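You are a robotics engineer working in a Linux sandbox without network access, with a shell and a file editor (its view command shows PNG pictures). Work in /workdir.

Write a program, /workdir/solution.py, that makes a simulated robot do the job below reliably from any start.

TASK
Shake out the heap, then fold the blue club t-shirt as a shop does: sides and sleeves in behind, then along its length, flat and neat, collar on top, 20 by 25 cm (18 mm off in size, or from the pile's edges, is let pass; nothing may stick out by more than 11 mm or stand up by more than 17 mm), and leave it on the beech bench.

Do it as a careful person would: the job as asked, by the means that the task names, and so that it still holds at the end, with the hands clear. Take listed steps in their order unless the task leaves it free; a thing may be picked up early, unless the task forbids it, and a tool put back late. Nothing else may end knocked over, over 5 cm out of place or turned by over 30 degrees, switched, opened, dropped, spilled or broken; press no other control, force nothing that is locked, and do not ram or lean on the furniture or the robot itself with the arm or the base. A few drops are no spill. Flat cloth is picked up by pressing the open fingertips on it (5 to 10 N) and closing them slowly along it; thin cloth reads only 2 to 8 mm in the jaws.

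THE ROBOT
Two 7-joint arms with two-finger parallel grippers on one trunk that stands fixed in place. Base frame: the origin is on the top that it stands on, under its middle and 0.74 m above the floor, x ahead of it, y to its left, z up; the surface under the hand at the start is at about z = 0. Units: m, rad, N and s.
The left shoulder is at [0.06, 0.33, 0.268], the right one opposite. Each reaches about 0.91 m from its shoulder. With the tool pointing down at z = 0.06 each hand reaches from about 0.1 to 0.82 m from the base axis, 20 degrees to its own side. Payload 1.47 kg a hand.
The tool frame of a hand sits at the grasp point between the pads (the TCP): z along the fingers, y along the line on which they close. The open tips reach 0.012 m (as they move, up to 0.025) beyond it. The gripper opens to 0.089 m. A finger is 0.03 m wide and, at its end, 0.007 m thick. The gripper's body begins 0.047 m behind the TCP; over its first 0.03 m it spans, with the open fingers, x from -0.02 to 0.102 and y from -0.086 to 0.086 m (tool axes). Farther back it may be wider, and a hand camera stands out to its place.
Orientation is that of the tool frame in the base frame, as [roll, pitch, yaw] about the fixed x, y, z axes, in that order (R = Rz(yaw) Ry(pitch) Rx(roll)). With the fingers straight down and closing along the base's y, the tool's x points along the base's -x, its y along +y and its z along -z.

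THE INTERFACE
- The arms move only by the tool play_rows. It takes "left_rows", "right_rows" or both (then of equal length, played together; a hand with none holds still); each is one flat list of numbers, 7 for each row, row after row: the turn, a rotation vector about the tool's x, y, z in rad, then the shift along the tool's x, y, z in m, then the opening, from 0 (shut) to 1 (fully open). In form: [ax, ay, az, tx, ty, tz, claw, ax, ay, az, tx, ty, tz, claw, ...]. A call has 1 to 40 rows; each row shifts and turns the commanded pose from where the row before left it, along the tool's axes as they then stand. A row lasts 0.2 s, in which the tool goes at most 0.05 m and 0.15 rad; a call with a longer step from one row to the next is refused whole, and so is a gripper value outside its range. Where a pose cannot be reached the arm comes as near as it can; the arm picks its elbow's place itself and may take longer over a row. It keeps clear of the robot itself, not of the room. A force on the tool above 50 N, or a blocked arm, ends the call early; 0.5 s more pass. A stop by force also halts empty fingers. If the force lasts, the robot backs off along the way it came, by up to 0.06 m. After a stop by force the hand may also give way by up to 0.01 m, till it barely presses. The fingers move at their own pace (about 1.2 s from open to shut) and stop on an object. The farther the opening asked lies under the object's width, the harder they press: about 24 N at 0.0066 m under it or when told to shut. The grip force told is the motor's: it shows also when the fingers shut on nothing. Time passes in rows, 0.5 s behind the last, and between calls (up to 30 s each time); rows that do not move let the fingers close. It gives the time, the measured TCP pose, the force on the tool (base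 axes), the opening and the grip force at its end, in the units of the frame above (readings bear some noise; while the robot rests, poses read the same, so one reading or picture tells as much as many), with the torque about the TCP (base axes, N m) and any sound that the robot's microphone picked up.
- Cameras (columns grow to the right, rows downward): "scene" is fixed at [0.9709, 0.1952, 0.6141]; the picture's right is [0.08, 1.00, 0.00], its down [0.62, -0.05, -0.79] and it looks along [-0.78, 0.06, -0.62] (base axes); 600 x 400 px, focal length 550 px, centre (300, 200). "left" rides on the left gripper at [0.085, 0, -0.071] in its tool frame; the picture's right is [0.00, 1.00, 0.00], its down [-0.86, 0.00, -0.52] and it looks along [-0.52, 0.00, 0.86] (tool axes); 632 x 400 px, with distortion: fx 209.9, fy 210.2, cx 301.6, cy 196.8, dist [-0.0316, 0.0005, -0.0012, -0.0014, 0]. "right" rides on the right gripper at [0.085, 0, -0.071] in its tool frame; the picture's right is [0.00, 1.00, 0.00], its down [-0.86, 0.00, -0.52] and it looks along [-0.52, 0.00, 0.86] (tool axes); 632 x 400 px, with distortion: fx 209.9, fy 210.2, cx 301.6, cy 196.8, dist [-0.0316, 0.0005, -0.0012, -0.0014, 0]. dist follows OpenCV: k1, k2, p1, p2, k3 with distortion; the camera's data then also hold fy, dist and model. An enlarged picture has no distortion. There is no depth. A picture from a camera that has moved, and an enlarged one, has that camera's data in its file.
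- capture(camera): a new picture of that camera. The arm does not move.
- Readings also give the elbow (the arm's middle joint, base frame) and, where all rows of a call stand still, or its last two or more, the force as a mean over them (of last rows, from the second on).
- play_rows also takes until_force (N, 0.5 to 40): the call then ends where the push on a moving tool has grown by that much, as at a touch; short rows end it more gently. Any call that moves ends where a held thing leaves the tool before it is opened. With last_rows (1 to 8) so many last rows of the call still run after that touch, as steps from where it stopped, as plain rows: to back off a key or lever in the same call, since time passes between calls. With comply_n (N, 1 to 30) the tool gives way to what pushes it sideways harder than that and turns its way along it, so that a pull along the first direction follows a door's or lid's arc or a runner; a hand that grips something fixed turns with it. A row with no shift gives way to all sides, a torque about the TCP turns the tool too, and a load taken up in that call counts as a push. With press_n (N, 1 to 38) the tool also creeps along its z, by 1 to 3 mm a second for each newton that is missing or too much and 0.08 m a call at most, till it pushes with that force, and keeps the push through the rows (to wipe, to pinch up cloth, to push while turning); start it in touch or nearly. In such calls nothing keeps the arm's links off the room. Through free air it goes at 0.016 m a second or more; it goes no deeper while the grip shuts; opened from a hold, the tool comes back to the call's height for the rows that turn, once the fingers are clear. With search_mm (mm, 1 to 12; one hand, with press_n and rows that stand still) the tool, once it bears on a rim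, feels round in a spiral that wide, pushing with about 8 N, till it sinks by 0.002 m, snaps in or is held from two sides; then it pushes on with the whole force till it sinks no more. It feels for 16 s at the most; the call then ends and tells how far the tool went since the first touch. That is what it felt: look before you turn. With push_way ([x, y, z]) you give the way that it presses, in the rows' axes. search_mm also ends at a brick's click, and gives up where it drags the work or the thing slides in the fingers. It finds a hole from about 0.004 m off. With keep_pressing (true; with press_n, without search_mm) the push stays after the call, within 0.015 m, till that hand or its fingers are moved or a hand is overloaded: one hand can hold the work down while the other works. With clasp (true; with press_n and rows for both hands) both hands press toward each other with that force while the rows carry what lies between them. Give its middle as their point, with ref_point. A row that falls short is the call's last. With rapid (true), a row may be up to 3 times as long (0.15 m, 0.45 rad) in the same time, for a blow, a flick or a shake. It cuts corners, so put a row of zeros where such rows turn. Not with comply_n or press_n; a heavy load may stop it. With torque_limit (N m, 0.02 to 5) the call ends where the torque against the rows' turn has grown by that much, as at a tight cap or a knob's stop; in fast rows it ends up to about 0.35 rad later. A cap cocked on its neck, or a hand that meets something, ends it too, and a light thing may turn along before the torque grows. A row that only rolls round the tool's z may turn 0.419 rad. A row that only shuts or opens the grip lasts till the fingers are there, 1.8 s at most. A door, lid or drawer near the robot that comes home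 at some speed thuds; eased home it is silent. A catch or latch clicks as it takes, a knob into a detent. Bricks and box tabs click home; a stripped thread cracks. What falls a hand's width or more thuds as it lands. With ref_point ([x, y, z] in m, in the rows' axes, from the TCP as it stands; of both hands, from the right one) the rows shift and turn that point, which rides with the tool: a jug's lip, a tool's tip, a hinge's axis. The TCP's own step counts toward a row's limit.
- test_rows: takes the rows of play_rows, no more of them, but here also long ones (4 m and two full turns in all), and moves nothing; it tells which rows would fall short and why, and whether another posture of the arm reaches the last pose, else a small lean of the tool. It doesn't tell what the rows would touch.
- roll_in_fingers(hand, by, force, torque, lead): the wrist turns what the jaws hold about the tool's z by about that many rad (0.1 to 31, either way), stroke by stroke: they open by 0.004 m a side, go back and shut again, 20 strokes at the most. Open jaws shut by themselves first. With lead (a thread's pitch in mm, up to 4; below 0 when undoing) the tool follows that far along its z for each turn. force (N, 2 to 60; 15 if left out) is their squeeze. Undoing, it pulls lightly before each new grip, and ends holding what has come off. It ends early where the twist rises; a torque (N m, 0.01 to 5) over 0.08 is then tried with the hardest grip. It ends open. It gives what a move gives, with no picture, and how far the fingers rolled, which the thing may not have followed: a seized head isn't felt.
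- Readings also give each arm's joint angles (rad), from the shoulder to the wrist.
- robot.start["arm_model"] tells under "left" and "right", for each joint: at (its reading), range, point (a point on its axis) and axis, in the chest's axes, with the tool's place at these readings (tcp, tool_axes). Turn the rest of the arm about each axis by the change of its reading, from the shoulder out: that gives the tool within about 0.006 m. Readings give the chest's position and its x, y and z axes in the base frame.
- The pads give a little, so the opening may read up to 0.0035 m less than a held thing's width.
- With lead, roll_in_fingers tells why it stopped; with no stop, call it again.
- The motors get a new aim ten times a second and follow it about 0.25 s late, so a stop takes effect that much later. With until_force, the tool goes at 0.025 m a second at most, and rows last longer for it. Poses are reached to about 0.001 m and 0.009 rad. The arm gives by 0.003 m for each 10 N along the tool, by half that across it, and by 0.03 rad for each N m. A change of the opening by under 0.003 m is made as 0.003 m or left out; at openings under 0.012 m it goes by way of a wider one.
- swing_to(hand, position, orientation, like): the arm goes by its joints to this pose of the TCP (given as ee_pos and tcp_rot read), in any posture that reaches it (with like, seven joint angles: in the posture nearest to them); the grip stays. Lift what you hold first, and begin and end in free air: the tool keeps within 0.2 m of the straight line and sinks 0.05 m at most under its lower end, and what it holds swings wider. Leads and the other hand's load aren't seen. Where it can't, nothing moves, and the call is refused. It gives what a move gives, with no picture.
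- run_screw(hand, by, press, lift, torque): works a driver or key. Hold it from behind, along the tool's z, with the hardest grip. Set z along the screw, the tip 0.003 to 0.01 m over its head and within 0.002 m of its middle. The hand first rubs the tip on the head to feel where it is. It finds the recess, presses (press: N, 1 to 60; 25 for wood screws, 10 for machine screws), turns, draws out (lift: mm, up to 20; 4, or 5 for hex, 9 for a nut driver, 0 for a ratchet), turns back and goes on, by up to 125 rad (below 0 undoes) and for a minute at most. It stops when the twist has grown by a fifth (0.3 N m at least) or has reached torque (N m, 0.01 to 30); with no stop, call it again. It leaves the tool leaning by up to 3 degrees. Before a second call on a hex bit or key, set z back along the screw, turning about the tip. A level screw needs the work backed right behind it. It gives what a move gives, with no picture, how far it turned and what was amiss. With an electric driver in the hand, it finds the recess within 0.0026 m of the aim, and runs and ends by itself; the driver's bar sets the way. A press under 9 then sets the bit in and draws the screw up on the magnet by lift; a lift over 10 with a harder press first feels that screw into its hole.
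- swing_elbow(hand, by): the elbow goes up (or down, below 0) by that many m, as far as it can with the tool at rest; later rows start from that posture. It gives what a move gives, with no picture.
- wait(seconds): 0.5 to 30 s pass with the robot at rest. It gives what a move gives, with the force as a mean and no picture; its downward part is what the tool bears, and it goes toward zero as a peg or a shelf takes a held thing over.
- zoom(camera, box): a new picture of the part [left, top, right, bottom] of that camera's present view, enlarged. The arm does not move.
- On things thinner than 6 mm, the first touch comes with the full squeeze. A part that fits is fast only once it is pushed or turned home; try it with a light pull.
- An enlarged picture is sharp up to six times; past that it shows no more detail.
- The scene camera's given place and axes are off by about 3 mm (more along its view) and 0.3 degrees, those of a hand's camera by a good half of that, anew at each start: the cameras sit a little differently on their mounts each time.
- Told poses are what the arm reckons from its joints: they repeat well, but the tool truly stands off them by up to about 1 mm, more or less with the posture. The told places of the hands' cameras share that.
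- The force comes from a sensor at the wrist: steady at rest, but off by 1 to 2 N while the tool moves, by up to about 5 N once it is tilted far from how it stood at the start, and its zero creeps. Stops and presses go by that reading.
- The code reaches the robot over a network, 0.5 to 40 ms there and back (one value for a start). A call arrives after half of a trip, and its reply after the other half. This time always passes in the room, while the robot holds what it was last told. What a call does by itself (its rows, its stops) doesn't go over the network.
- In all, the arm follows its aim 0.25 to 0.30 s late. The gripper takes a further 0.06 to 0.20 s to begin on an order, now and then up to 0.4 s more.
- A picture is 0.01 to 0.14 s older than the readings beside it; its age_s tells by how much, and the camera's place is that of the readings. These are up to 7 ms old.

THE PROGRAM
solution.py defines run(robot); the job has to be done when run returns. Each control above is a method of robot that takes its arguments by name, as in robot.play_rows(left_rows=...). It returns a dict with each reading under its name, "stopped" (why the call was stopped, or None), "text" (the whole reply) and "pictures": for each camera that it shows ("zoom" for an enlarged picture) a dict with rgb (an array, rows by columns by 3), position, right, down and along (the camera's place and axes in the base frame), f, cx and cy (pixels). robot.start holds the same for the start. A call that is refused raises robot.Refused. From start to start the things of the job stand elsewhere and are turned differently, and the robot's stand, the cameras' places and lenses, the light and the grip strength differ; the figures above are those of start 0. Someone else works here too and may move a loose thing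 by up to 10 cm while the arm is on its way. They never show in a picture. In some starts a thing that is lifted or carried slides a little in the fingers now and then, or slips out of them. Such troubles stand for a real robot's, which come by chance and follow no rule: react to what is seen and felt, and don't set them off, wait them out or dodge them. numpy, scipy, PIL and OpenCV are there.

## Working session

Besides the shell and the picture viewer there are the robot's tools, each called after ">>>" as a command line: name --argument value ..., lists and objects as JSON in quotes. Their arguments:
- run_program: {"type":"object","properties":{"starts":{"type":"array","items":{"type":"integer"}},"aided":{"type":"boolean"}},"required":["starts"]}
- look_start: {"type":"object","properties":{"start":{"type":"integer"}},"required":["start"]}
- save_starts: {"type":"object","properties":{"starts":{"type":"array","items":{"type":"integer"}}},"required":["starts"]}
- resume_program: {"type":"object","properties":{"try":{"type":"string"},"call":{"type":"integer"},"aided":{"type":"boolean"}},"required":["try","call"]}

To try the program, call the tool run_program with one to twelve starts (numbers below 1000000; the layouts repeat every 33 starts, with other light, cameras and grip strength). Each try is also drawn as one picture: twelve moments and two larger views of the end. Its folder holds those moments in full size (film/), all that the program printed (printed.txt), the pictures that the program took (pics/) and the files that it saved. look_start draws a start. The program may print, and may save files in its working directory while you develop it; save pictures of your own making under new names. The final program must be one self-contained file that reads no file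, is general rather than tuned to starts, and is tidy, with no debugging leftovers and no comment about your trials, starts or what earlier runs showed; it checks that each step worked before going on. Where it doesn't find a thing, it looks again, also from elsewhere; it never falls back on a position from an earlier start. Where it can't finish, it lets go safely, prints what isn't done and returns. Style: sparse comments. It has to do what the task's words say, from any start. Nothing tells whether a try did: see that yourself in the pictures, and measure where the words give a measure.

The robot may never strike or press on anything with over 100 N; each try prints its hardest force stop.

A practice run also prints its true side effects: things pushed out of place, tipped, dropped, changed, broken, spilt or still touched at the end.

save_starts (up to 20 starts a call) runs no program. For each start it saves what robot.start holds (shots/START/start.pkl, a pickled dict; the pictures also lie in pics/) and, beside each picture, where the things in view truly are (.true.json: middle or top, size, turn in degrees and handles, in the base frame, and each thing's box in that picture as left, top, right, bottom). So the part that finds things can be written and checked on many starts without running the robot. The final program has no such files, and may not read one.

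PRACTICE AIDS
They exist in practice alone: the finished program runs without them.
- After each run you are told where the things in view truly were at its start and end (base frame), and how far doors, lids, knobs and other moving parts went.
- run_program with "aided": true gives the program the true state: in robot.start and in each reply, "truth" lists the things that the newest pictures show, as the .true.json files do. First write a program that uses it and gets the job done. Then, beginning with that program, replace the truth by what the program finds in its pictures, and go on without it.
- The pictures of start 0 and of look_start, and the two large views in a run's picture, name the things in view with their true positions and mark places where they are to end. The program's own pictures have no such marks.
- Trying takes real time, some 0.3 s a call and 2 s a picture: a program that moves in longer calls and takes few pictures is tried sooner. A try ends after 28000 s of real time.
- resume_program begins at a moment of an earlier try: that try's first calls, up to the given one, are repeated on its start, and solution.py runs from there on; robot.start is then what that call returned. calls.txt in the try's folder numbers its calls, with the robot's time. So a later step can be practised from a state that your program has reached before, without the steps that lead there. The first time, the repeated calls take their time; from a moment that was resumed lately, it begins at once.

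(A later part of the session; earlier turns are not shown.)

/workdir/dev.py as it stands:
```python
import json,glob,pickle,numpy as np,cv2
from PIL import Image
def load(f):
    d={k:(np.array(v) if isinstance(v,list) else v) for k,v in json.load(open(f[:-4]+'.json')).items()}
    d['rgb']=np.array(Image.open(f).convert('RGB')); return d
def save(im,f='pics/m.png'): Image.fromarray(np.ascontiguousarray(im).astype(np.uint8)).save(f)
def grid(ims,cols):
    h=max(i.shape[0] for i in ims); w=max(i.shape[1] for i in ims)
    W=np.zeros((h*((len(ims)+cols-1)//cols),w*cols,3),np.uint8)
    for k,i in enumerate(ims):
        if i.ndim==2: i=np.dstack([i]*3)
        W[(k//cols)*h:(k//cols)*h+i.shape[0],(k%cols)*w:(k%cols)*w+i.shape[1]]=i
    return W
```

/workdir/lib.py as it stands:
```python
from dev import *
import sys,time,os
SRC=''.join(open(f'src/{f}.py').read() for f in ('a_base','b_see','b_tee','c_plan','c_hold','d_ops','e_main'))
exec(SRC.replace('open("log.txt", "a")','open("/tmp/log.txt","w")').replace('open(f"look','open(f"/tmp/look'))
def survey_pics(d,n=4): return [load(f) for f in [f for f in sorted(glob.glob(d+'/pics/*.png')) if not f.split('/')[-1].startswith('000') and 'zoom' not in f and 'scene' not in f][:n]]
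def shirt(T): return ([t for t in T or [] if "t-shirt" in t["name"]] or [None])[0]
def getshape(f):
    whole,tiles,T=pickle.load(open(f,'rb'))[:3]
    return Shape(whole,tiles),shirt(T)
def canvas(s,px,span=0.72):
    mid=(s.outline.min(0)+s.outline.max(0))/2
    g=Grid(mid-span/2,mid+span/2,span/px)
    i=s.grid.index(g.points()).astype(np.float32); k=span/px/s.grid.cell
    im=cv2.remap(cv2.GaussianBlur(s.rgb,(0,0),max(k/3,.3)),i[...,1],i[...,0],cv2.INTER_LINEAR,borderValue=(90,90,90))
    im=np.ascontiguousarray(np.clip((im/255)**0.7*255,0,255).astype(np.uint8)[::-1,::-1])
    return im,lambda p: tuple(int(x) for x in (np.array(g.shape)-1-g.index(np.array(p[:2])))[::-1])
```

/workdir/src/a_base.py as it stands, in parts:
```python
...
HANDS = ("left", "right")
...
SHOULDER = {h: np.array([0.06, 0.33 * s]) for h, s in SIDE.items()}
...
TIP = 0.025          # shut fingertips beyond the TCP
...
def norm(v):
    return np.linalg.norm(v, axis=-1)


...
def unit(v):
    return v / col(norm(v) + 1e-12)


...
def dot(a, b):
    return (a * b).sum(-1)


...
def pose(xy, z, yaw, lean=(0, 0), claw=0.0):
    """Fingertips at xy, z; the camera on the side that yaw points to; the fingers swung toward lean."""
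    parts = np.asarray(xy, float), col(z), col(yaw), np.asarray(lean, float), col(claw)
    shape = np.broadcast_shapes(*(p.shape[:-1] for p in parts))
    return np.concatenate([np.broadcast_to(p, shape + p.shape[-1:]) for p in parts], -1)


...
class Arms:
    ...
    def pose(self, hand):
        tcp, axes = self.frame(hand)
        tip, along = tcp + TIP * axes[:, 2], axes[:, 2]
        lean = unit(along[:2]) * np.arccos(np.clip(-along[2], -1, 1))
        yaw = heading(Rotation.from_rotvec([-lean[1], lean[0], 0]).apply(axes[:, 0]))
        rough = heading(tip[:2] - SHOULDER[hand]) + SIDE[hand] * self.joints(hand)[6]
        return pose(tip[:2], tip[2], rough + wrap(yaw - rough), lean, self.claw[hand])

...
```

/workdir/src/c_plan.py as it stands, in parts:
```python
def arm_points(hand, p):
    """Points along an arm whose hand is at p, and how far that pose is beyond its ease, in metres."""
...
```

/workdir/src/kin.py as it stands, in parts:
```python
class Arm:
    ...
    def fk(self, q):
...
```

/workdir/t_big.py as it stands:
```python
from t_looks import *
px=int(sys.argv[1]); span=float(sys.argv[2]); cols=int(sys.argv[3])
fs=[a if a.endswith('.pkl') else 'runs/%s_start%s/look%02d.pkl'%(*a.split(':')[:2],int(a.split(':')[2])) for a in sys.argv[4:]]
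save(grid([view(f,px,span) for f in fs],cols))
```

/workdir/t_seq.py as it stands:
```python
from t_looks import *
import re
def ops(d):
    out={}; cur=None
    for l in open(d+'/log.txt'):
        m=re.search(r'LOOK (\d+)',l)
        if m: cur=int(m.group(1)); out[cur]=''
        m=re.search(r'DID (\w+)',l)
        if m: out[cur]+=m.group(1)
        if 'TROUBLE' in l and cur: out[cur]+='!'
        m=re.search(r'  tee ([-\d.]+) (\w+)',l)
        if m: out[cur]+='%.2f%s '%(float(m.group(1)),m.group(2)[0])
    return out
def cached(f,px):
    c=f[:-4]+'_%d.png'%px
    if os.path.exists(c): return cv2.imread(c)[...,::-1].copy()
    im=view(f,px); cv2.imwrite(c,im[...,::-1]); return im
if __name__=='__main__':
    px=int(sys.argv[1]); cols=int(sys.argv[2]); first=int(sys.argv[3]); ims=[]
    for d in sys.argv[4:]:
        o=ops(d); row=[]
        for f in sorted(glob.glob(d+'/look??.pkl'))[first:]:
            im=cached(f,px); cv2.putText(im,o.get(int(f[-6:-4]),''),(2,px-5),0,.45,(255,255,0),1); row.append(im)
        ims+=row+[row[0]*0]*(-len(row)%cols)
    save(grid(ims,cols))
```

```bash
cd /workdir && cat src/kin.py; python - <<'E'
import pickle
s=pickle.load(open('/workdir/shots/0/start.pkl','rb'))
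import pprint; pprint.pprint(s['arm_model'],width=200)
E
cat runs/015_start*/log.txt | grep -E "test:" | sed -E 's/[0-9.]+/N/g' | cut -c1-250 | sort | uniq -c | sort -rn | head -20;  cat runs/015_start*/log.txt | grep -E "swing refused" | sed -E 's/[-0-9.]+/N/g' | cut -c1-350 | sort | uniq -c | sort -rn | head
```

```text
class Arm:
    def __init__(self, model, chest):
        self.q0 = np.array(model["at"])
        self.lim = np.array(model["range"])
        self.pt = np.array(model["point"]) + chest
        self.ax = np.array([unit(a) for a in model["axis"]])
        self.tcp = np.array(model["tcp"]) + chest
        self.R = Rot.from_matrix(np.array(model["tool_axes"]).T).as_matrix()
        self.K = np.array([np.cross(np.eye(3), a) for a in self.ax])
        self.K2 = self.K @ self.K

    def fk(self, q):
        d = (q - self.q0)[:, None, None]
        turns = np.eye(3) + np.sin(d) * self.K + (1 - np.cos(d)) * self.K2
        R, t = np.eye(3), np.zeros(3)
        pts, axs = np.empty((7, 3)), np.empty((7, 3))
        for i in range(7):
            pts[i], axs[i] = R @ self.pt[i] + t, R @ self.ax[i]
            R = R @ turns[i]
            t = pts[i] - R @ self.pt[i]
        return R @ self.tcp + t, R @ self.R, pts, axs

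    def ik(self, p, R, q, rest=None, steps=60, margin=0.08):
        q = np.array(q, float)
        for i in range(steps):
            p0, R0, pts, axs = self.fk(q)
            e = np.r_[p - p0, 0.3 * cv2.Rodrigues(R @ R0.T)[0].ravel()]
            err = np.linalg.norm(e)
            if err < 5e-4 and (rest is None or i > steps // 3):
                break
            J = np.vstack([np.cross(axs, p0 - pts).T, 0.3 * axs.T])
            Ji = J.T @ np.linalg.inv(J @ J.T + 3e-4 * np.eye(6))
            dq = Ji @ e
            if rest is not None and i < steps * 2 // 3:
                dq += 0.2 * (np.eye(7) - Ji @ J) @ (rest - q)
            q = np.clip(q + dq / max(1, np.abs(dq).max() / 0.4), self.lim[:, 0] + margin, self.lim[:, 1] - margin)
        return q, err
{'left': {'at': [-0.5716, -0.32777, 0.1124, 2.23926, 0.03787, 1.23011, 2.66372],
          'axis': [[0.0, 0.0, -1.0], [-0.541, 0.841, 0.0], [0.2708, 0.1742, -0.9467], [-0.4483, 0.8932, 0.0361], [-0.8364, -0.4333, 0.3357], [-0.4599, 0.888, 0.0004], [0.0016, 0.0004, 1.0]],
          'point': [[0.06, 0.33, 0.0], [0.06, 0.33, 0.0], [-0.0193, 0.279, 0.2774], [0.0254, 0.3007, 0.2942], [0.3363, 0.4585, 0.2522], [0.3363, 0.4585, 0.2522], [0.4036, 0.4934, 0.1551]],
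          'range': [[-3.05433, 3.05433], [-2.02458, 2.05949], [-3.05433, 3.05433], [-0.05236, 3.15905], [-3.05433, 3.05433], [-1.65806, 3.10669], [-3.05433, 3.05433]],
          'slides': [False, False, False, False, False, False, False],
          'tcp': [0.4034, 0.4933, 0.0053],
          'tool_axes': [[-1.0, 0.0, 0.0016], [0.0, 1.0, -0.0004], [-0.0016, -0.0004, -1.0]]},
 'right': {'at': [0.5332, 0.17314, 0.18832, 1.66853, -0.03351, 1.30271, -2.41344],
           'axis': [[0.0, 0.0, 1.0], [-0.5083, 0.8612, 0.0], [0.1483, 0.0875, 0.9851], [-0.6582, 0.7522, 0.0322], [0.7201, 0.6414, -0.2645], [-0.6652, 0.7467, -0.0001], [0.0004, 0.0002, -1.0]],
           'point': [[0.06, -0.33, 0.0], [0.06, -0.33, 0.0], [0.1035, -0.3043, 0.2887], [0.1422, -0.2701, 0.2798], [0.4059, -0.0387, 0.2639], [0.4059, -0.0387, 0.2639], [0.4627, 0.0119, 0.1669]],
           'range': [[-3.05433, 3.05433], [-2.02458, 2.05949], [-3.05433, 3.05433], [-0.05236, 3.15905], [-3.05433, 3.05433], [-1.65806, 3.10669], [-3.05433, 3.05433]],
           'slides': [False, False, False, False, False, False, False],
           'tcp': [0.4627, 0.0119, 0.0171],
           'tool_axes': [[-1.0, 0.0005, -0.0004], [0.0005, 1.0, 0.0002], [0.0004, 0.0002, -1.0]]}}
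     15 [N]    test: right hand would fall short: row N, N, N, N, N (row N: the arm would meet the robot's body; short by N m and N rad; another posture of the arm reaches the last pose)
     14 [N]    test: left hand would fall short: row N (row N: the arm would meet the other arm; short by N m and N rad; no clear posture reaches the last pose from here; it does with the tool turned by [N, -N, N] rad about the base axes)
      9 [N]    test: left hand would fall short: row N, N, N, N (row N: the arm would meet the other arm; short by N m and N rad; another posture of the arm reaches the last pose)
      6 [N]    test: right hand would fall short: row N, N, N, N (row N: the arm would meet the robot's body; short by N m and N rad; another posture of the arm reaches the last pose)
      6 [N]    test: left hand would fall short: row N (row N: the arm is stretched; short by N m and N rad; another posture of the arm reaches the last pose)
      4 [N]    test: right hand would fall short: row N, N, N, N, N, N (row N: the arm would meet the robot's body; short by N m and N rad; another posture of the arm reaches the last pose)
      3 [N]    test: left hand would fall short: row N, N, N, N, N (row N: the arm would meet the robot's body; short by N m and N rad; another posture of the arm reaches the last pose)
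      3 [N]    test: left hand would fall short: row N (row N: the arm would meet the robot's body; short by N m and N rad; another posture of the arm reaches the last pose)
      2 [N]    test: right hand would fall short: row N, N, N (row N: the arm would meet the robot's body; short by N m and N rad; another posture of the arm reaches the last pose)
      2 [N]    test: right hand would fall short: row N, N (row N: the arm would meet the robot's body; short by N m and N rad; another posture of the arm reaches the last pose)
      2 [N]    test: right hand would fall short: row N, N (row N: the arm is stretched; short by N m and N rad; another posture of the arm reaches the last pose)
      2 [N]    test: right hand would fall short: row N (row N: the arm would meet the robot's body; short by N m and N rad; another posture of the arm reaches the last pose)
      2 [N]    test: left hand would fall short: row N, N (row N: the arm would meet the other arm; short by N m and N rad; another posture of the arm reaches the last pose)
      2 [N]    test: left hand would fall short: row N (row N: the arm would meet the other arm; short by N m and N rad; another posture of the arm reaches the last pose)
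      1 [N]    test: left hand would fall short: row N, N, N, N, N, N, N (row N: the arm would meet the robot's body; short by N m and N rad; no clear posture reaches the last pose from here; it does with the tool turned by [N, -N, N] rad about the base axes
      1 [N]    test: left hand would fall short: row N, N, N, N, N, N, N (row N: the arm would meet the robot's body; short by N m and N rad; no clear posture reaches the last pose from here; it does with the tool turned by [-N, -N, N] rad about the base axe
      1 [N]    test: left hand would fall short: row N, N, N, N, N, N (row N: the arm would meet the robot's body; short by N m and N rad; another posture of the arm reaches the last pose)
      1 [N]    test: left hand would fall short: row N, N, N, N, N, N (row N: the arm would meet the other arm; short by N m and N rad; another posture of the arm reaches the last pose)
      1 [N]    test: left hand would fall short: row N, N, N, N, N (row N: the arm would meet the other arm; short by N m and N rad; another posture of the arm reaches the last pose)
      1 [N]    test: left hand would fall short: row N, N, N (row N: the arm would meet the other arm; short by N m and N rad; another posture of the arm reaches the last pose)
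    433 [N]    swing refused right [N, N, N, N, N, N, N] it found no way there; nothing moved
    217 [N]    swing refused left [N, N, N, N, N, N, N] it found no way there; nothing moved
```

```bash
cd /workdir && python t_seq.py 125 15 1 runs/015_start7 runs/015_start2 runs/015_start10 runs/015_start26 runs/015_start3 runs/015_start11 && python -c "
from PIL import Image
im=Image.open('/workdir/pics/m.png'); print(im.size); im.crop((0,0,im.width,125*10)).save('/workdir/pics/m.png')"
```

```text
(1875, 1375)
```

View /workdir/pics/m.png

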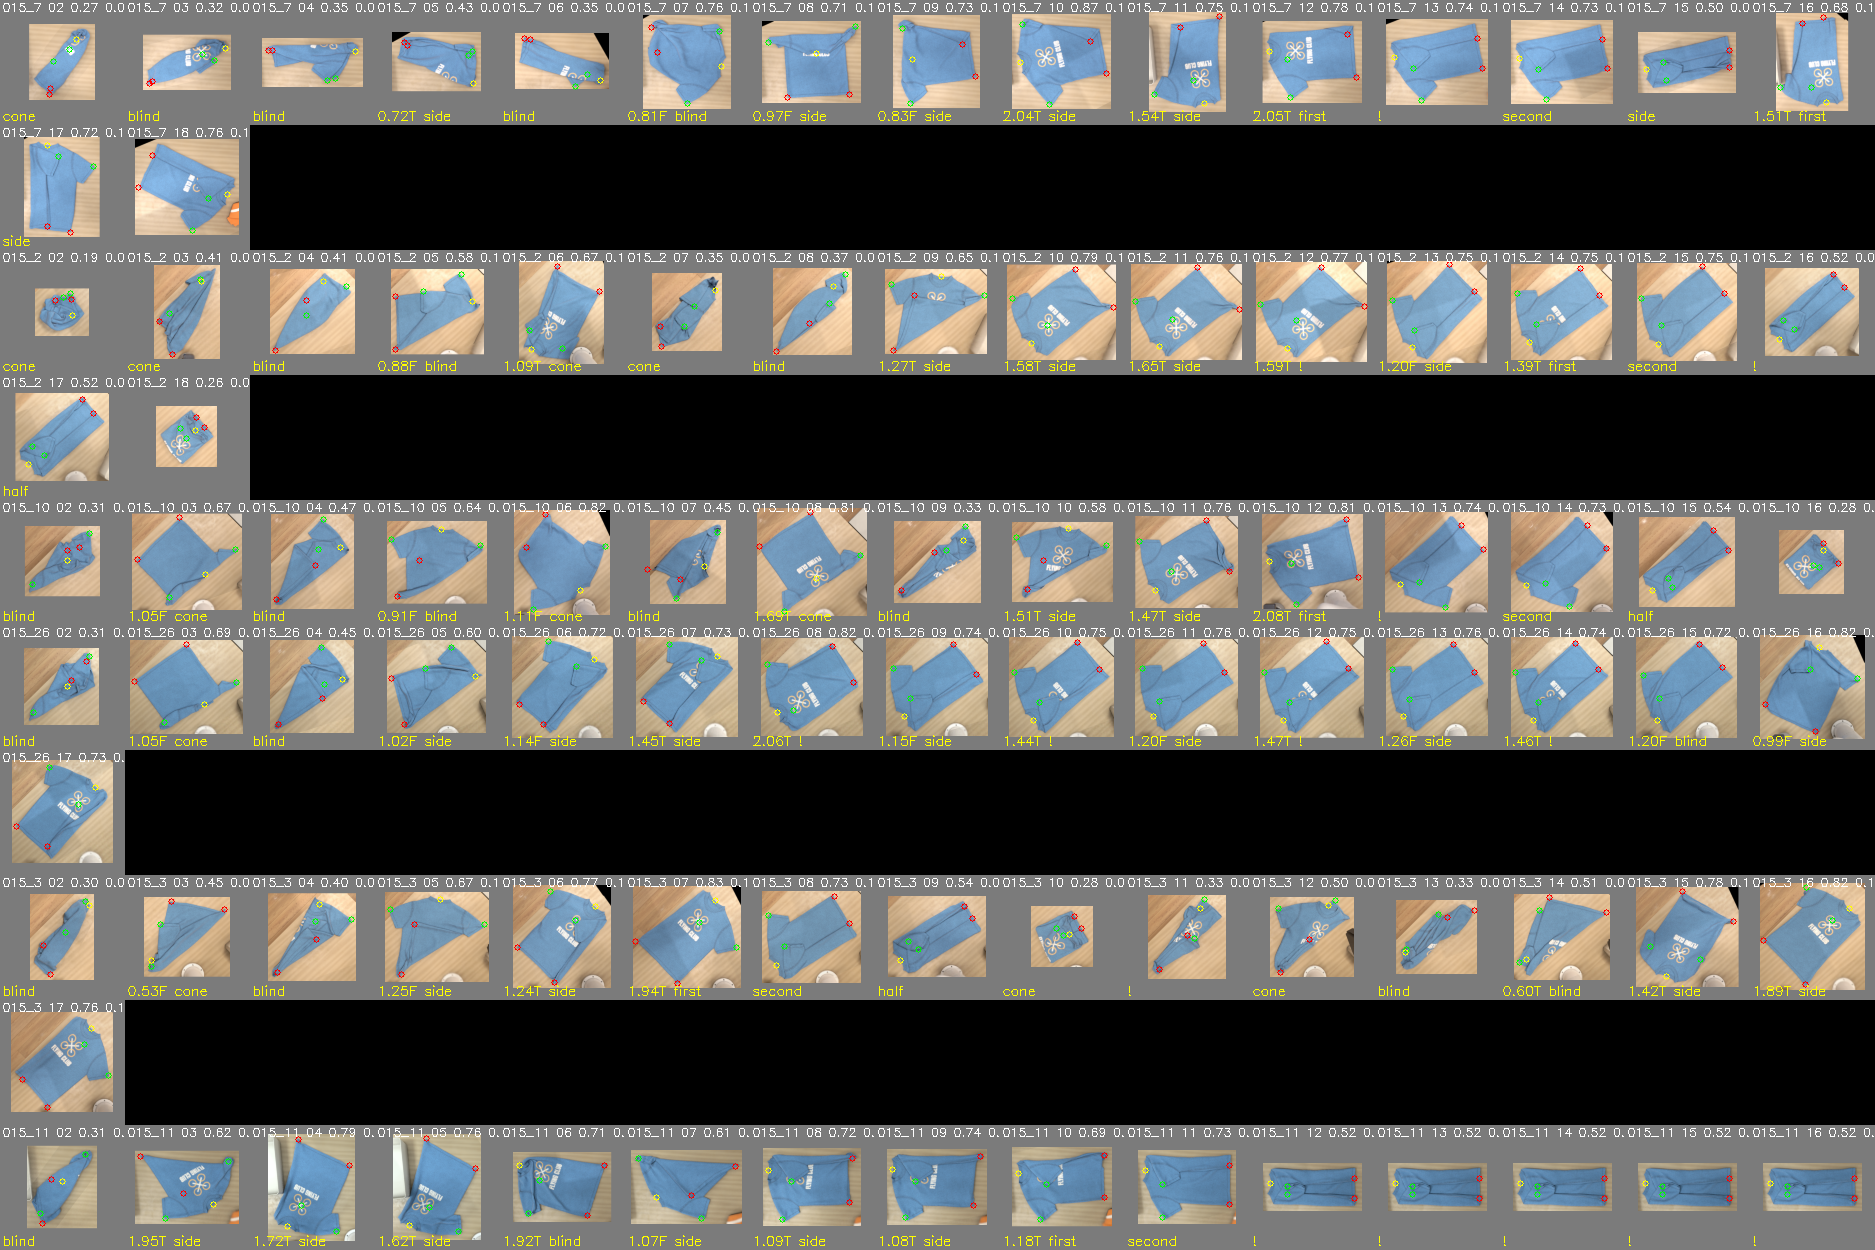

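```bash
cd /workdir && cat > t_clear.py <<'E'
from lib import *
import re,ast
from scipy.spatial.transform import Rotation as Rot
exec(open('src/kin.py').read())
st=pickle.load(open('shots/0/start.pkl','rb'))
K={h:Arm(st['arm_model'][h],np.array([0,0,.268])) for h in HANDS}
def tipof(h,q):
    p,R,pts,ax=K[h].fk(q); return p+TIP*R[:,2],R,pts,ax
def refine(h,q,tip):
    q=np.array(q,float)
    for _ in range(4):
        t,R,pts,ax=tipof(h,q); J=np.cross(ax,t-pts).T; q+=J.T@np.linalg.solve(J@J.T+1e-5*np.eye(3),tip-t)
    return q
def chain(h,q):
    t,R,pts,ax=tipof(h,q)
    fore=pts[4]+ax[4]*dot(pts[3]-pts[4],ax[4])
    P=[np.r_[SHOULDER[h],0.],pts[1],pts[2],pts[3],fore,pts[4],t-.272*R[:,2],t-.08*R[:,2]]
    pp=[];nm=[]
    for n,a,b in zip(('base','upper','elbow','elbow','fore','wrist','hand'),P,P[1:]):
        for s in np.linspace(0,1,10): pp.append(a+(b-a)*s); nm.append('%s%.1f'%(n,s))
    along=R[:,2]; lean=unit(along[:2])*np.arccos(np.clip(-along[2],-1,1))
    return np.array(pp),nm,pose(t[:2],t[2],0,lean)
rx=re.compile(r' ([lr]) (\[[^\]]*\]) [-\d.e]+ (\[[^\]]*\]) (\[[^\]]*\])')
def states():
  for f in sorted(glob.glob('runs/01[25]_start*/log.txt')):
    L=open(f).read().split('\n')
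    for i,l in enumerate(L):
        if '   play' not in l: continue
        m={a:(np.array(ast.literal_eval(b)),np.array(ast.literal_eval(c)),np.array(ast.literal_eval(d))) for a,b,c,d in rx.findall(l)}
        if len(m)<2: continue
        C={h:chain(h,refine(h,m[h[0]][2],m[h[0]][0])) for h in HANDS}
        ev='MEET' if 'meet the other' in L[i+1] and '!!' in L[i+1] else 'BLOCK' if 'near the other' in l else ''
        yield f,l,m,C,ev
if __name__=='__main__':
  rows=[]
  for f,l,m,C,ev in states():
    D=norm(C['left'][0][:,None]-C['right'][0]); a,b=np.unravel_index(D.argmin(),D.shape)
    A=[arm_points(h,C[h][2])[0] for h in HANDS]; mine=norm(A[0][:,None]-A[1]).min()
    if D.min()<.2 or ev: rows.append((D.min(),C['left'][1][a],C['right'][1][b],mine,ev,f[5:16],l[:7],m['l'][0],m['r'][0],m['l'][2][2],m['r'][2][2],round(max(norm(m['l'][1][:2]),0),1)))
  for r in sorted(rows,key=lambda r:r[0]): print('%.3f %s %s mine %.3f'%r[:4],*r[4:])
E
python t_clear.py | awk 'NR<=95 || /MEET|BLOCK/'
```

```text
0.092 fore0.7 fore0.6 mine 0.097  015_start1/ [3419]  [ 0.288 -0.367  0.161] [0.452 0.031 0.16 ] 0.0 0.0 0.6
0.093 fore0.7 fore0.6 mine 0.097  015_start1/ [3383]  [ 0.288 -0.366  0.16 ] [0.453 0.031 0.16 ] 0.0 0.0 0.6
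0.094 wrist0.9 elbow1.0 mine 0.082 MEET 015_start1/ [1094]  [ 0.27  -0.329  0.119] [ 0.673 -0.198  0.174] 0.9 0.2 0.4
0.095 fore0.7 fore0.6 mine 0.100  015_start1/ [3447]  [ 0.289 -0.366  0.16 ] [0.453 0.031 0.16 ] 0.0 -0.0 0.8
0.095 wrist1.0 elbow1.0 mine 0.074 MEET 015_start4/ [792]   [ 0.276 -0.36   0.149] [ 0.673 -0.36   0.18 ] 0.4 0.2 0.1
0.096 wrist0.9 upper0.7 mine 0.100 MEET 015_start1/ [1092]  [ 0.27  -0.33   0.097] [ 0.673 -0.198  0.115] 0.2 0.2 0.3
0.096 wrist1.0 upper0.7 mine 0.101 MEET 015_start1/ [799]   [ 0.238 -0.245  0.092] [ 0.649 -0.113  0.117] 0.4 0.0 0.0
0.097 wrist1.0 elbow1.0 mine 0.075 MEET 015_start4/ [791]   [ 0.276 -0.361  0.144] [ 0.673 -0.36   0.16 ] 0.4 0.2 0.2
0.099 upper0.7 wrist1.0 mine 0.102 MEET 015_start0/ [1054]  [0.611 0.17  0.161] [0.214 0.272 0.131] 0.1 0.4 0.1
0.104 wrist1.0 elbow1.0 mine 0.096  015_start7/ [3144]  [ 0.226 -0.227  0.16 ] [ 0.665 -0.212  0.16 ] -0.0 0.0 0.3
0.108 fore0.3 hand0.3 mine 0.106  015_start0/ [848]   [0.577 0.069 0.421] [0.201 0.152 0.422] 0.2 0.1 0.1
0.109 wrist1.0 elbow1.0 mine 0.098 MEET 015_start7/ [2928]  [ 0.229 -0.209  0.153] [ 0.661 -0.21   0.159] 0.5 0.0 0.5
0.109 wrist1.0 elbow1.0 mine 0.091 MEET 015_start1/ [801]   [ 0.239 -0.245  0.104] [ 0.649 -0.113  0.136] 0.4 0.0 0.4
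0.109 wrist1.0 elbow1.0 mine 0.096 MEET 015_start4/ [1173]  [ 0.229 -0.211  0.105] [ 0.661 -0.12   0.135] 0.8 -0.0 0.4
0.109 wrist1.0 elbow1.0 mine 0.098 MEET 015_start1/ [1504]  [ 0.227 -0.203  0.138] [ 0.66  -0.157  0.18 ] 0.3 0.0 0.5
0.111 wrist1.0 elbow1.0 mine 0.097 MEET 015_start4/ [1171]  [ 0.229 -0.212  0.1  ] [ 0.662 -0.119  0.117] 0.7 -0.0 0.2
0.111 elbow0.1 wrist1.0 mine 0.111  015_start26 [1803]  [ 0.555 -0.221  0.16 ] [0.211 0.014 0.159] -0.0 0.1 0.6
0.112 wrist1.0 elbow1.0 mine 0.100 MEET 015_start1/ [1501]  [ 0.227 -0.203  0.131] [ 0.66  -0.156  0.159] 0.3 0.0 0.6
0.112 wrist1.0 elbow1.0 mine 0.129 MEET 015_start1/ [4626]  [ 0.224 -0.164  0.139] [ 0.667 -0.165  0.179] 0.8 -0.3 0.8
0.113 wrist1.0 upper0.7 mine 0.126 MEET 015_start4/ [3788]  [ 0.221 -0.196  0.11 ] [ 0.669 -0.194  0.116] 0.7 -0.3 1.2
0.114 wrist1.0 upper0.7 mine 0.127 MEET 015_start4/ [3790]  [ 0.221 -0.196  0.112] [ 0.668 -0.194  0.136] 0.7 -0.3 0.9
0.114 wrist1.0 wrist1.0 mine 0.105  012_start7/ [2006]  [0.208 0.127 0.013] [ 0.14  -0.126  0.015] 0.1 0.7 0.1
0.114 elbow0.2 wrist1.0 mine 0.116  015_start3/ [2113]  [ 0.465 -0.334  0.16 ] [ 0.162 -0.029  0.16 ] -0.0 0.2 1.3
0.115 fore0.4 fore0.6 mine 0.124  015_start1/ [3490]  [ 0.288 -0.371  0.005] [0.454 0.033 0.002] -0.0 0.0 0.9
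0.116 elbow1.0 wrist1.0 mine 0.104  015_start11 [1247]  [ 0.629 -0.024  0.159] [0.2   0.114 0.16 ] 0.1 0.3 0.4
0.117 upper0.4 wrist1.0 mine 0.150 MEET 015_start0/ [1034]  [0.611 0.17  0.079] [0.214 0.273 0.066] 0.1 0.4 0.4
0.118 fore0.4 fore0.6 mine 0.129  015_start1/ [3456]  [ 0.288 -0.366  0.007] [0.452 0.031 0.008] -0.0 0.0 0.4
0.118 elbow1.0 wrist1.0 mine 0.105  015_start11 [940]   [ 0.611 -0.023  0.159] [0.19  0.114 0.16 ] 0.1 0.7 0.3
0.118 wrist1.0 upper0.8 mine 0.121 MEET 015_start4/ [1576]  [ 0.221 -0.194  0.132] [ 0.666 -0.196  0.159] 1.0 -0.1 0.6
0.118 wrist1.0 upper0.7 mine 0.211 MEET 015_start26 [4084]  [ 0.058 -0.151  0.123] [ 0.351 -0.475  0.15 ] 0.4 0.5 0.8
0.121 wrist1.0 wrist1.0 mine 0.114  012_start7/ [2057]  [0.209 0.127 0.16 ] [ 0.139 -0.126  0.16 ] 0.1 0.6 0.3
0.122 elbow1.0 wrist1.0 mine 0.121  015_start11 [976]   [ 0.609 -0.008  0.16 ] [0.186 0.106 0.16 ] 0.0 0.1 0.5
0.122 wrist1.0 upper0.8 mine 0.122 MEET 015_start4/ [1577]  [ 0.221 -0.194  0.138] [ 0.667 -0.195  0.18 ] 1.0 -0.1 0.6
0.125 wrist1.0 elbow1.0 mine 0.124  015_start1/ [1233]  [ 0.197 -0.09   0.16 ] [0.616 0.014 0.16 ] 0.3 0.0 0.4
0.125 wrist1.0 elbow1.0 mine 0.141 MEET 015_start1/ [4625]  [ 0.224 -0.164  0.127] [ 0.667 -0.166  0.16 ] 0.8 -0.3 0.3
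0.125 wrist1.0 hand1.0 mine 0.132  012_start1/ [2639]  [ 0.501 -0.112  0.154] [ 0.492 -0.179  0.431] 0.0 -0.1 1.8
0.125 fore1.0 wrist1.0 mine 0.153  015_start3/ [2664]  [ 0.261 -0.042  0.008] [ 0.109 -0.118  0.008] -0.1 -0.4 2.8
0.125 wrist0.6 elbow1.0 mine 0.092  015_start10 [1526]  [ 0.251 -0.369  0.161] [ 0.58  -0.127  0.16 ] -0.0 -0.0 0.6
0.126 wrist1.0 fore0.6 mine 0.115  015_start11 [3592]  [ 0.474 -0.079  0.194] [ 0.637 -0.07   0.194] 0.2 0.0 0.9
0.127 wrist1.0 wrist0.4 mine 0.125  015_start28 [1706]  [0.357 0.286 0.026] [0.501 0.227 0.03 ] -0.4 0.2 0.3
0.127 wrist1.0 fore0.3 mine 0.128  015_start11 [3230]  [ 0.387 -0.021  0.22 ] [ 0.727 -0.003  0.231] 0.2 0.0 1.0
0.128 elbow1.0 wrist1.0 mine 0.118  015_start14 [3619]  [0.631 0.198 0.16 ] [0.204 0.211 0.16 ] -0.0 -0.0 0.6
0.129 wrist1.0 wrist0.4 mine 0.128  015_start28 [1733]  [0.358 0.289 0.026] [0.501 0.226 0.03 ] -0.4 0.2 0.6
0.130 fore1.0 wrist1.0 mine 0.158  015_start3/ [2633]  [ 0.25  -0.024  0.008] [ 0.099 -0.103  0.009] -0.1 -0.3 1.9
0.130 elbow1.0 wrist1.0 mine 0.126  015_start3/ [447]   [ 0.509 -0.146  0.16 ] [0.112 0.06  0.159] 0.0 0.3 0.5
0.131 wrist1.0 fore0.3 mine 0.130  015_start11 [3400]  [ 0.386 -0.012  0.221] [0.725 0.    0.234] 0.3 0.0 0.7
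0.132 wrist1.0 elbow1.0 mine 0.084 MEET 015_start11 [3718]  [ 0.408 -0.329  0.14 ] [ 0.692 -0.323  0.134] -0.3 0.8 0.6
0.132 wrist1.0 fore0.3 mine 0.129  015_start11 [3261]  [ 0.385 -0.012  0.221] [ 0.725 -0.005  0.238] 0.2 0.0 0.8
0.132 wrist1.0 fore0.3 mine 0.127  015_start11 [3173]  [ 0.385 -0.017  0.22 ] [ 0.724 -0.009  0.243] 0.2 0.0 0.9
0.132 elbow1.0 wrist1.0 mine 0.121  015_start3/ [2164]  [ 0.467 -0.34   0.008] [ 0.164 -0.028  0.004] -0.0 0.2 1.1
0.132 wrist1.0 upper0.6 mine 0.148  015_start1/ [783]   [ 0.238 -0.245  0.012] [ 0.649 -0.113  0.014] 0.4 0.0 0.9
0.132 wrist1.0 wrist1.0 mine 0.125  012_start7/ [2792]  [0.196 0.153 0.014] [ 0.123 -0.122  0.016] 0.3 0.5 0.6
0.133 wrist1.0 fore0.3 mine 0.130  015_start11 [3447]  [ 0.385 -0.012  0.221] [ 0.725 -0.005  0.24 ] 0.2 0.0 0.9
0.133 hand0.4 fore0.3 mine 0.118  015_start1/ [988]   [ 0.199 -0.111  0.419] [0.603 0.021 0.419] 0.3 0.4 0.7
0.133 wrist1.0 fore0.3 mine 0.130  015_start11 [3346]  [ 0.385 -0.015  0.22 ] [ 0.724 -0.009  0.241] 0.2 0.0 1.2
0.134 elbow1.0 wrist1.0 mine 0.126  015_start9/ [3625]  [0.69  0.024 0.156] [0.35  0.044 0.156] 0.0 0.4 0.3
0.135 fore0.6 wrist1.0 mine 0.122  015_start9/ [3754]  [0.6   0.089 0.18 ] [0.433 0.099 0.181] 0.0 -0.1 0.4
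0.135 elbow1.0 wrist1.0 mine 0.125  015_start3/ [2125]  [ 0.464 -0.335  0.008] [ 0.162 -0.03   0.008] -0.0 0.2 1.4
0.135 hand0.4 fore0.3 mine 0.120  015_start1/ [964]   [ 0.201 -0.109  0.416] [0.605 0.021 0.412] 0.3 0.4 1.0
0.135 fore0.6 hand1.0 mine 0.041 BLOCK 015_start1/ [3559]  [ 0.515 -0.297  0.394] [0.265 0.045 0.397] -2.2 0.2 0.8
0.135 wrist1.0 upper0.6 mine 0.150  015_start1/ [1065]  [ 0.259 -0.292  0.011] [ 0.662 -0.16   0.011] 0.2 0.2 0.0
0.136 hand0.3 fore0.4 mine 0.139  015_start1/ [713]   [ 0.18  -0.063  0.428] [0.59  0.07  0.428] 1.0 0.1 1.0
0.136 wrist1.0 fore0.3 mine 0.129  015_start11 [3201]  [ 0.385 -0.02   0.22 ] [ 0.724 -0.02   0.251] 0.2 0.0 0.8
0.136 wrist1.0 upper0.6 mine 0.152  015_start4/ [1154]  [ 0.23  -0.212  0.014] [ 0.662 -0.12   0.014] 0.7 -0.0 1.4
0.136 wrist1.0 fore0.3 mine 0.129  015_start11 [3375]  [ 0.385 -0.015  0.22 ] [ 0.724 -0.016  0.248] 0.2 0.0 0.4
0.137 wrist1.0 fore0.3 mine 0.128  015_start11 [3320]  [ 0.383 -0.022  0.221] [ 0.724 -0.02   0.256] 0.2 0.0 0.9
0.137 wrist1.0 fore0.3 mine 0.131  015_start11 [3424]  [ 0.384 -0.016  0.22 ] [ 0.725 -0.015  0.25 ] 0.2 0.0 0.7
0.137 wrist1.0 fore0.3 mine 0.131  015_start11 [3146]  [ 0.384 -0.022  0.22 ] [ 0.724 -0.022  0.254] 0.2 0.0 1.1
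0.137 wrist1.0 fore0.3 mine 0.130  015_start11 [3470]  [ 0.384 -0.021  0.22 ] [ 0.724 -0.023  0.255] 0.2 0.0 0.9
0.137 wrist1.0 fore0.4 mine 0.131  015_start11 [3292]  [ 0.384 -0.02   0.22 ] [ 0.724 -0.02   0.251] 0.2 0.0 0.8
0.137 wrist1.0 wrist0.3 mine 0.137  015_start28 [1753]  [0.357 0.29  0.085] [0.501 0.225 0.062] -0.4 0.2 1.5
0.139 wrist1.0 wrist1.0 mine 0.134  012_start4/ [2332]  [0.234 0.115 0.015] [ 0.142 -0.112  0.015] 0.0 0.9 0.5
0.140 wrist1.0 upper0.6 mine 0.236 MEET 015_start26 [4083]  [ 0.058 -0.149  0.102] [ 0.351 -0.475  0.131] 0.4 0.5 0.4
0.140 wrist1.0 fore0.3 mine 0.130  015_start11 [3122]  [ 0.384 -0.022  0.22 ] [ 0.723 -0.028  0.262] 0.2 -0.0 1.0
0.140 wrist1.0 fore0.3 mine 0.124  015_start11 [3495]  [ 0.386 -0.013  0.16 ] [0.726 0.006 0.16 ] 0.2 0.0 0.8
0.141 elbow1.0 wrist1.0 mine 0.133  015_start9/ [3585]  [0.689 0.016 0.159] [0.349 0.03  0.16 ] 0.0 0.3 0.4
0.142 hand0.3 wrist1.0 mine 0.146  015_start2/ [4981]  [ 0.424 -0.245  0.032] [ 0.298 -0.352  0.031] -0.1 -0.2 0.3
0.142 hand0.3 fore0.4 mine 0.144  015_start1/ [669]   [ 0.19  -0.06   0.425] [0.582 0.067 0.42 ] 1.0 0.1 0.9
0.144 wrist1.0 elbow1.0 mine 0.111  015_start1/ [1787]  [ 0.224 -0.188  0.16 ] [ 0.663 -0.19   0.16 ] 0.1 0.3 0.5
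0.144 wrist1.0 upper0.6 mine 0.183  015_start4/ [3775]  [ 0.221 -0.196  0.014] [ 0.669 -0.194  0.015] 0.6 -0.3 1.1
0.145 wrist1.0 fore0.8 mine 0.141  012_start7/ [1534]  [ 0.416 -0.222  0.16 ] [ 0.56  -0.376  0.16 ] 0.0 -0.1 0.2
0.145 fore0.2 wrist1.0 mine 0.128  015_start9/ [3648]  [0.69 0.02 0.16] [0.351 0.045 0.159] 0.0 -0.1 0.4
0.145 fore1.0 wrist1.0 mine 0.158  015_start2/ [4860]  [ 0.232 -0.029  0.009] [ 0.11  -0.136  0.009] 0.1 0.4 0.8
0.146 wrist1.0 fore0.6 mine 0.133  015_start9/ [2999]  [0.141 0.111 0.16 ] [0.552 0.166 0.16 ] 0.3 0.0 0.9
0.146 wrist1.0 upper0.2 mine 0.247 MEET 015_start2/ [4121]  [ 0.119 -0.189  0.05 ] [ 0.437 -0.478  0.057] 0.2 -0.6 0.5
0.146 fore0.3 wrist1.0 mine 0.112  015_start3/ [835]   [ 0.452 -0.206  0.16 ] [ 0.122 -0.108  0.16 ] 0.0 0.2 0.7
0.146 hand1.0 hand1.0 mine 0.147  012_start9/ [3336]  [0.311 0.318 0.004] [0.427 0.231 0.004] 0.9 0.0 0.5
0.146 wrist1.0 fore0.7 mine 0.121  015_start11 [3660]  [ 0.471 -0.31   0.024] [ 0.633 -0.3    0.024] 0.2 -0.0 1.4
0.147 wrist1.0 elbow1.0 mine 0.109  015_start7/ [4226]  [ 0.224 -0.172  0.16 ] [ 0.666 -0.127  0.159] 0.6 0.4 0.5
0.147 fore1.0 wrist1.0 mine 0.158  015_start2/ [4928]  [ 0.254 -0.054  0.008] [ 0.129 -0.16   0.009] -0.0 0.4 1.3
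0.147 wrist1.0 upper0.4 mine 0.169  015_start1/ [1479]  [ 0.227 -0.204  0.014] [ 0.661 -0.156  0.013] 0.2 0.0 0.8
0.147 wrist1.0 elbow1.0 mine 0.145  015_start28 [2819]  [ 0.157 -0.034  0.161] [0.523 0.135 0.161] 0.1 0.0 0.6
0.147 fore1.0 wrist1.0 mine 0.159  015_start2/ [4912]  [ 0.241 -0.037  0.008] [ 0.117 -0.146  0.009] -0.0 0.4 0.3
0.147 wrist1.0 wrist1.0 mine 0.142  012_start4/ [2362]  [0.235 0.115 0.16 ] [ 0.142 -0.113  0.16 ] 0.0 0.7 0.4
0.147 hand1.0 hand1.0 mine 0.148  012_start9/ [3267]  [0.309 0.318 0.16 ] [0.426 0.23  0.16 ] 0.7 0.0 0.7
0.151 wrist1.0 upper0.2 mine 0.263 BLOCK 015_start2/ [4119]  [ 0.119 -0.192  0.041] [ 0.438 -0.479  0.039] 0.2 -0.6 0.7
0.192 hand0.1 upper0.3 mine 0.233 MEET 015_start26 [3021]  [ 0.074 -0.131  0.117] [ 0.33  -0.486  0.15 ] 0.4 -0.2 0.5
0.193 hand0.2 upper0.3 mine 0.233 MEET 015_start26 [3542]  [ 0.074 -0.13   0.121] [ 0.332 -0.486  0.15 ] 0.3 -0.2 0.4
0.193 wrist1.0 upper0.4 mine 0.236 MEET 015_start26 [3540]  [ 0.074 -0.13   0.121] [ 0.332 -0.486  0.13 ] 0.3 -0.2 0.3
0.198 hand0.3 upper0.2 mine 0.229 MEET 015_start26 [2418]  [ 0.073 -0.13   0.129] [ 0.333 -0.488  0.16 ] 0.4 -0.3 0.5
0.198 hand0.6 upper0.1 mine 0.225 MEET 015_start26 [2420]  [ 0.073 -0.13   0.129] [ 0.333 -0.487  0.18 ] 0.4 -0.3 0.5
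0.200 hand0.2 upper0.3 mine 0.243 MEET 015_start26 [3019]  [ 0.074 -0.131  0.118] [ 0.33  -0.486  0.13 ] 0.4 -0.2 0.5
0.210 hand0.6 base1.0 mine 0.273 MEET 015_start3/ [3346]  [ 0.13  -0.132  0.1  ] [ 0.399 -0.5    0.118] 0.3 -0.2 0.8
0.210 hand0.6 base1.0 mine 0.272 MEET 015_start3/ [3348]  [ 0.13  -0.132  0.1  ] [ 0.399 -0.499  0.138] 0.3 -0.2 0.6
```

```bash
cd /workdir && python t_big.py 370 0.58 5 015:1:7 015:4:7 015:4:9 015:4:16 015:7:17 015:10:13 015:9:13 015:11:11 015:28:6 015:3:8 015:1:8 015:10:15 015:9:14 015:7:15 015:4:19 015:4:10 015:11:12 015:28:7 015:2:16 015:3:9
```

```text
(no output)
```

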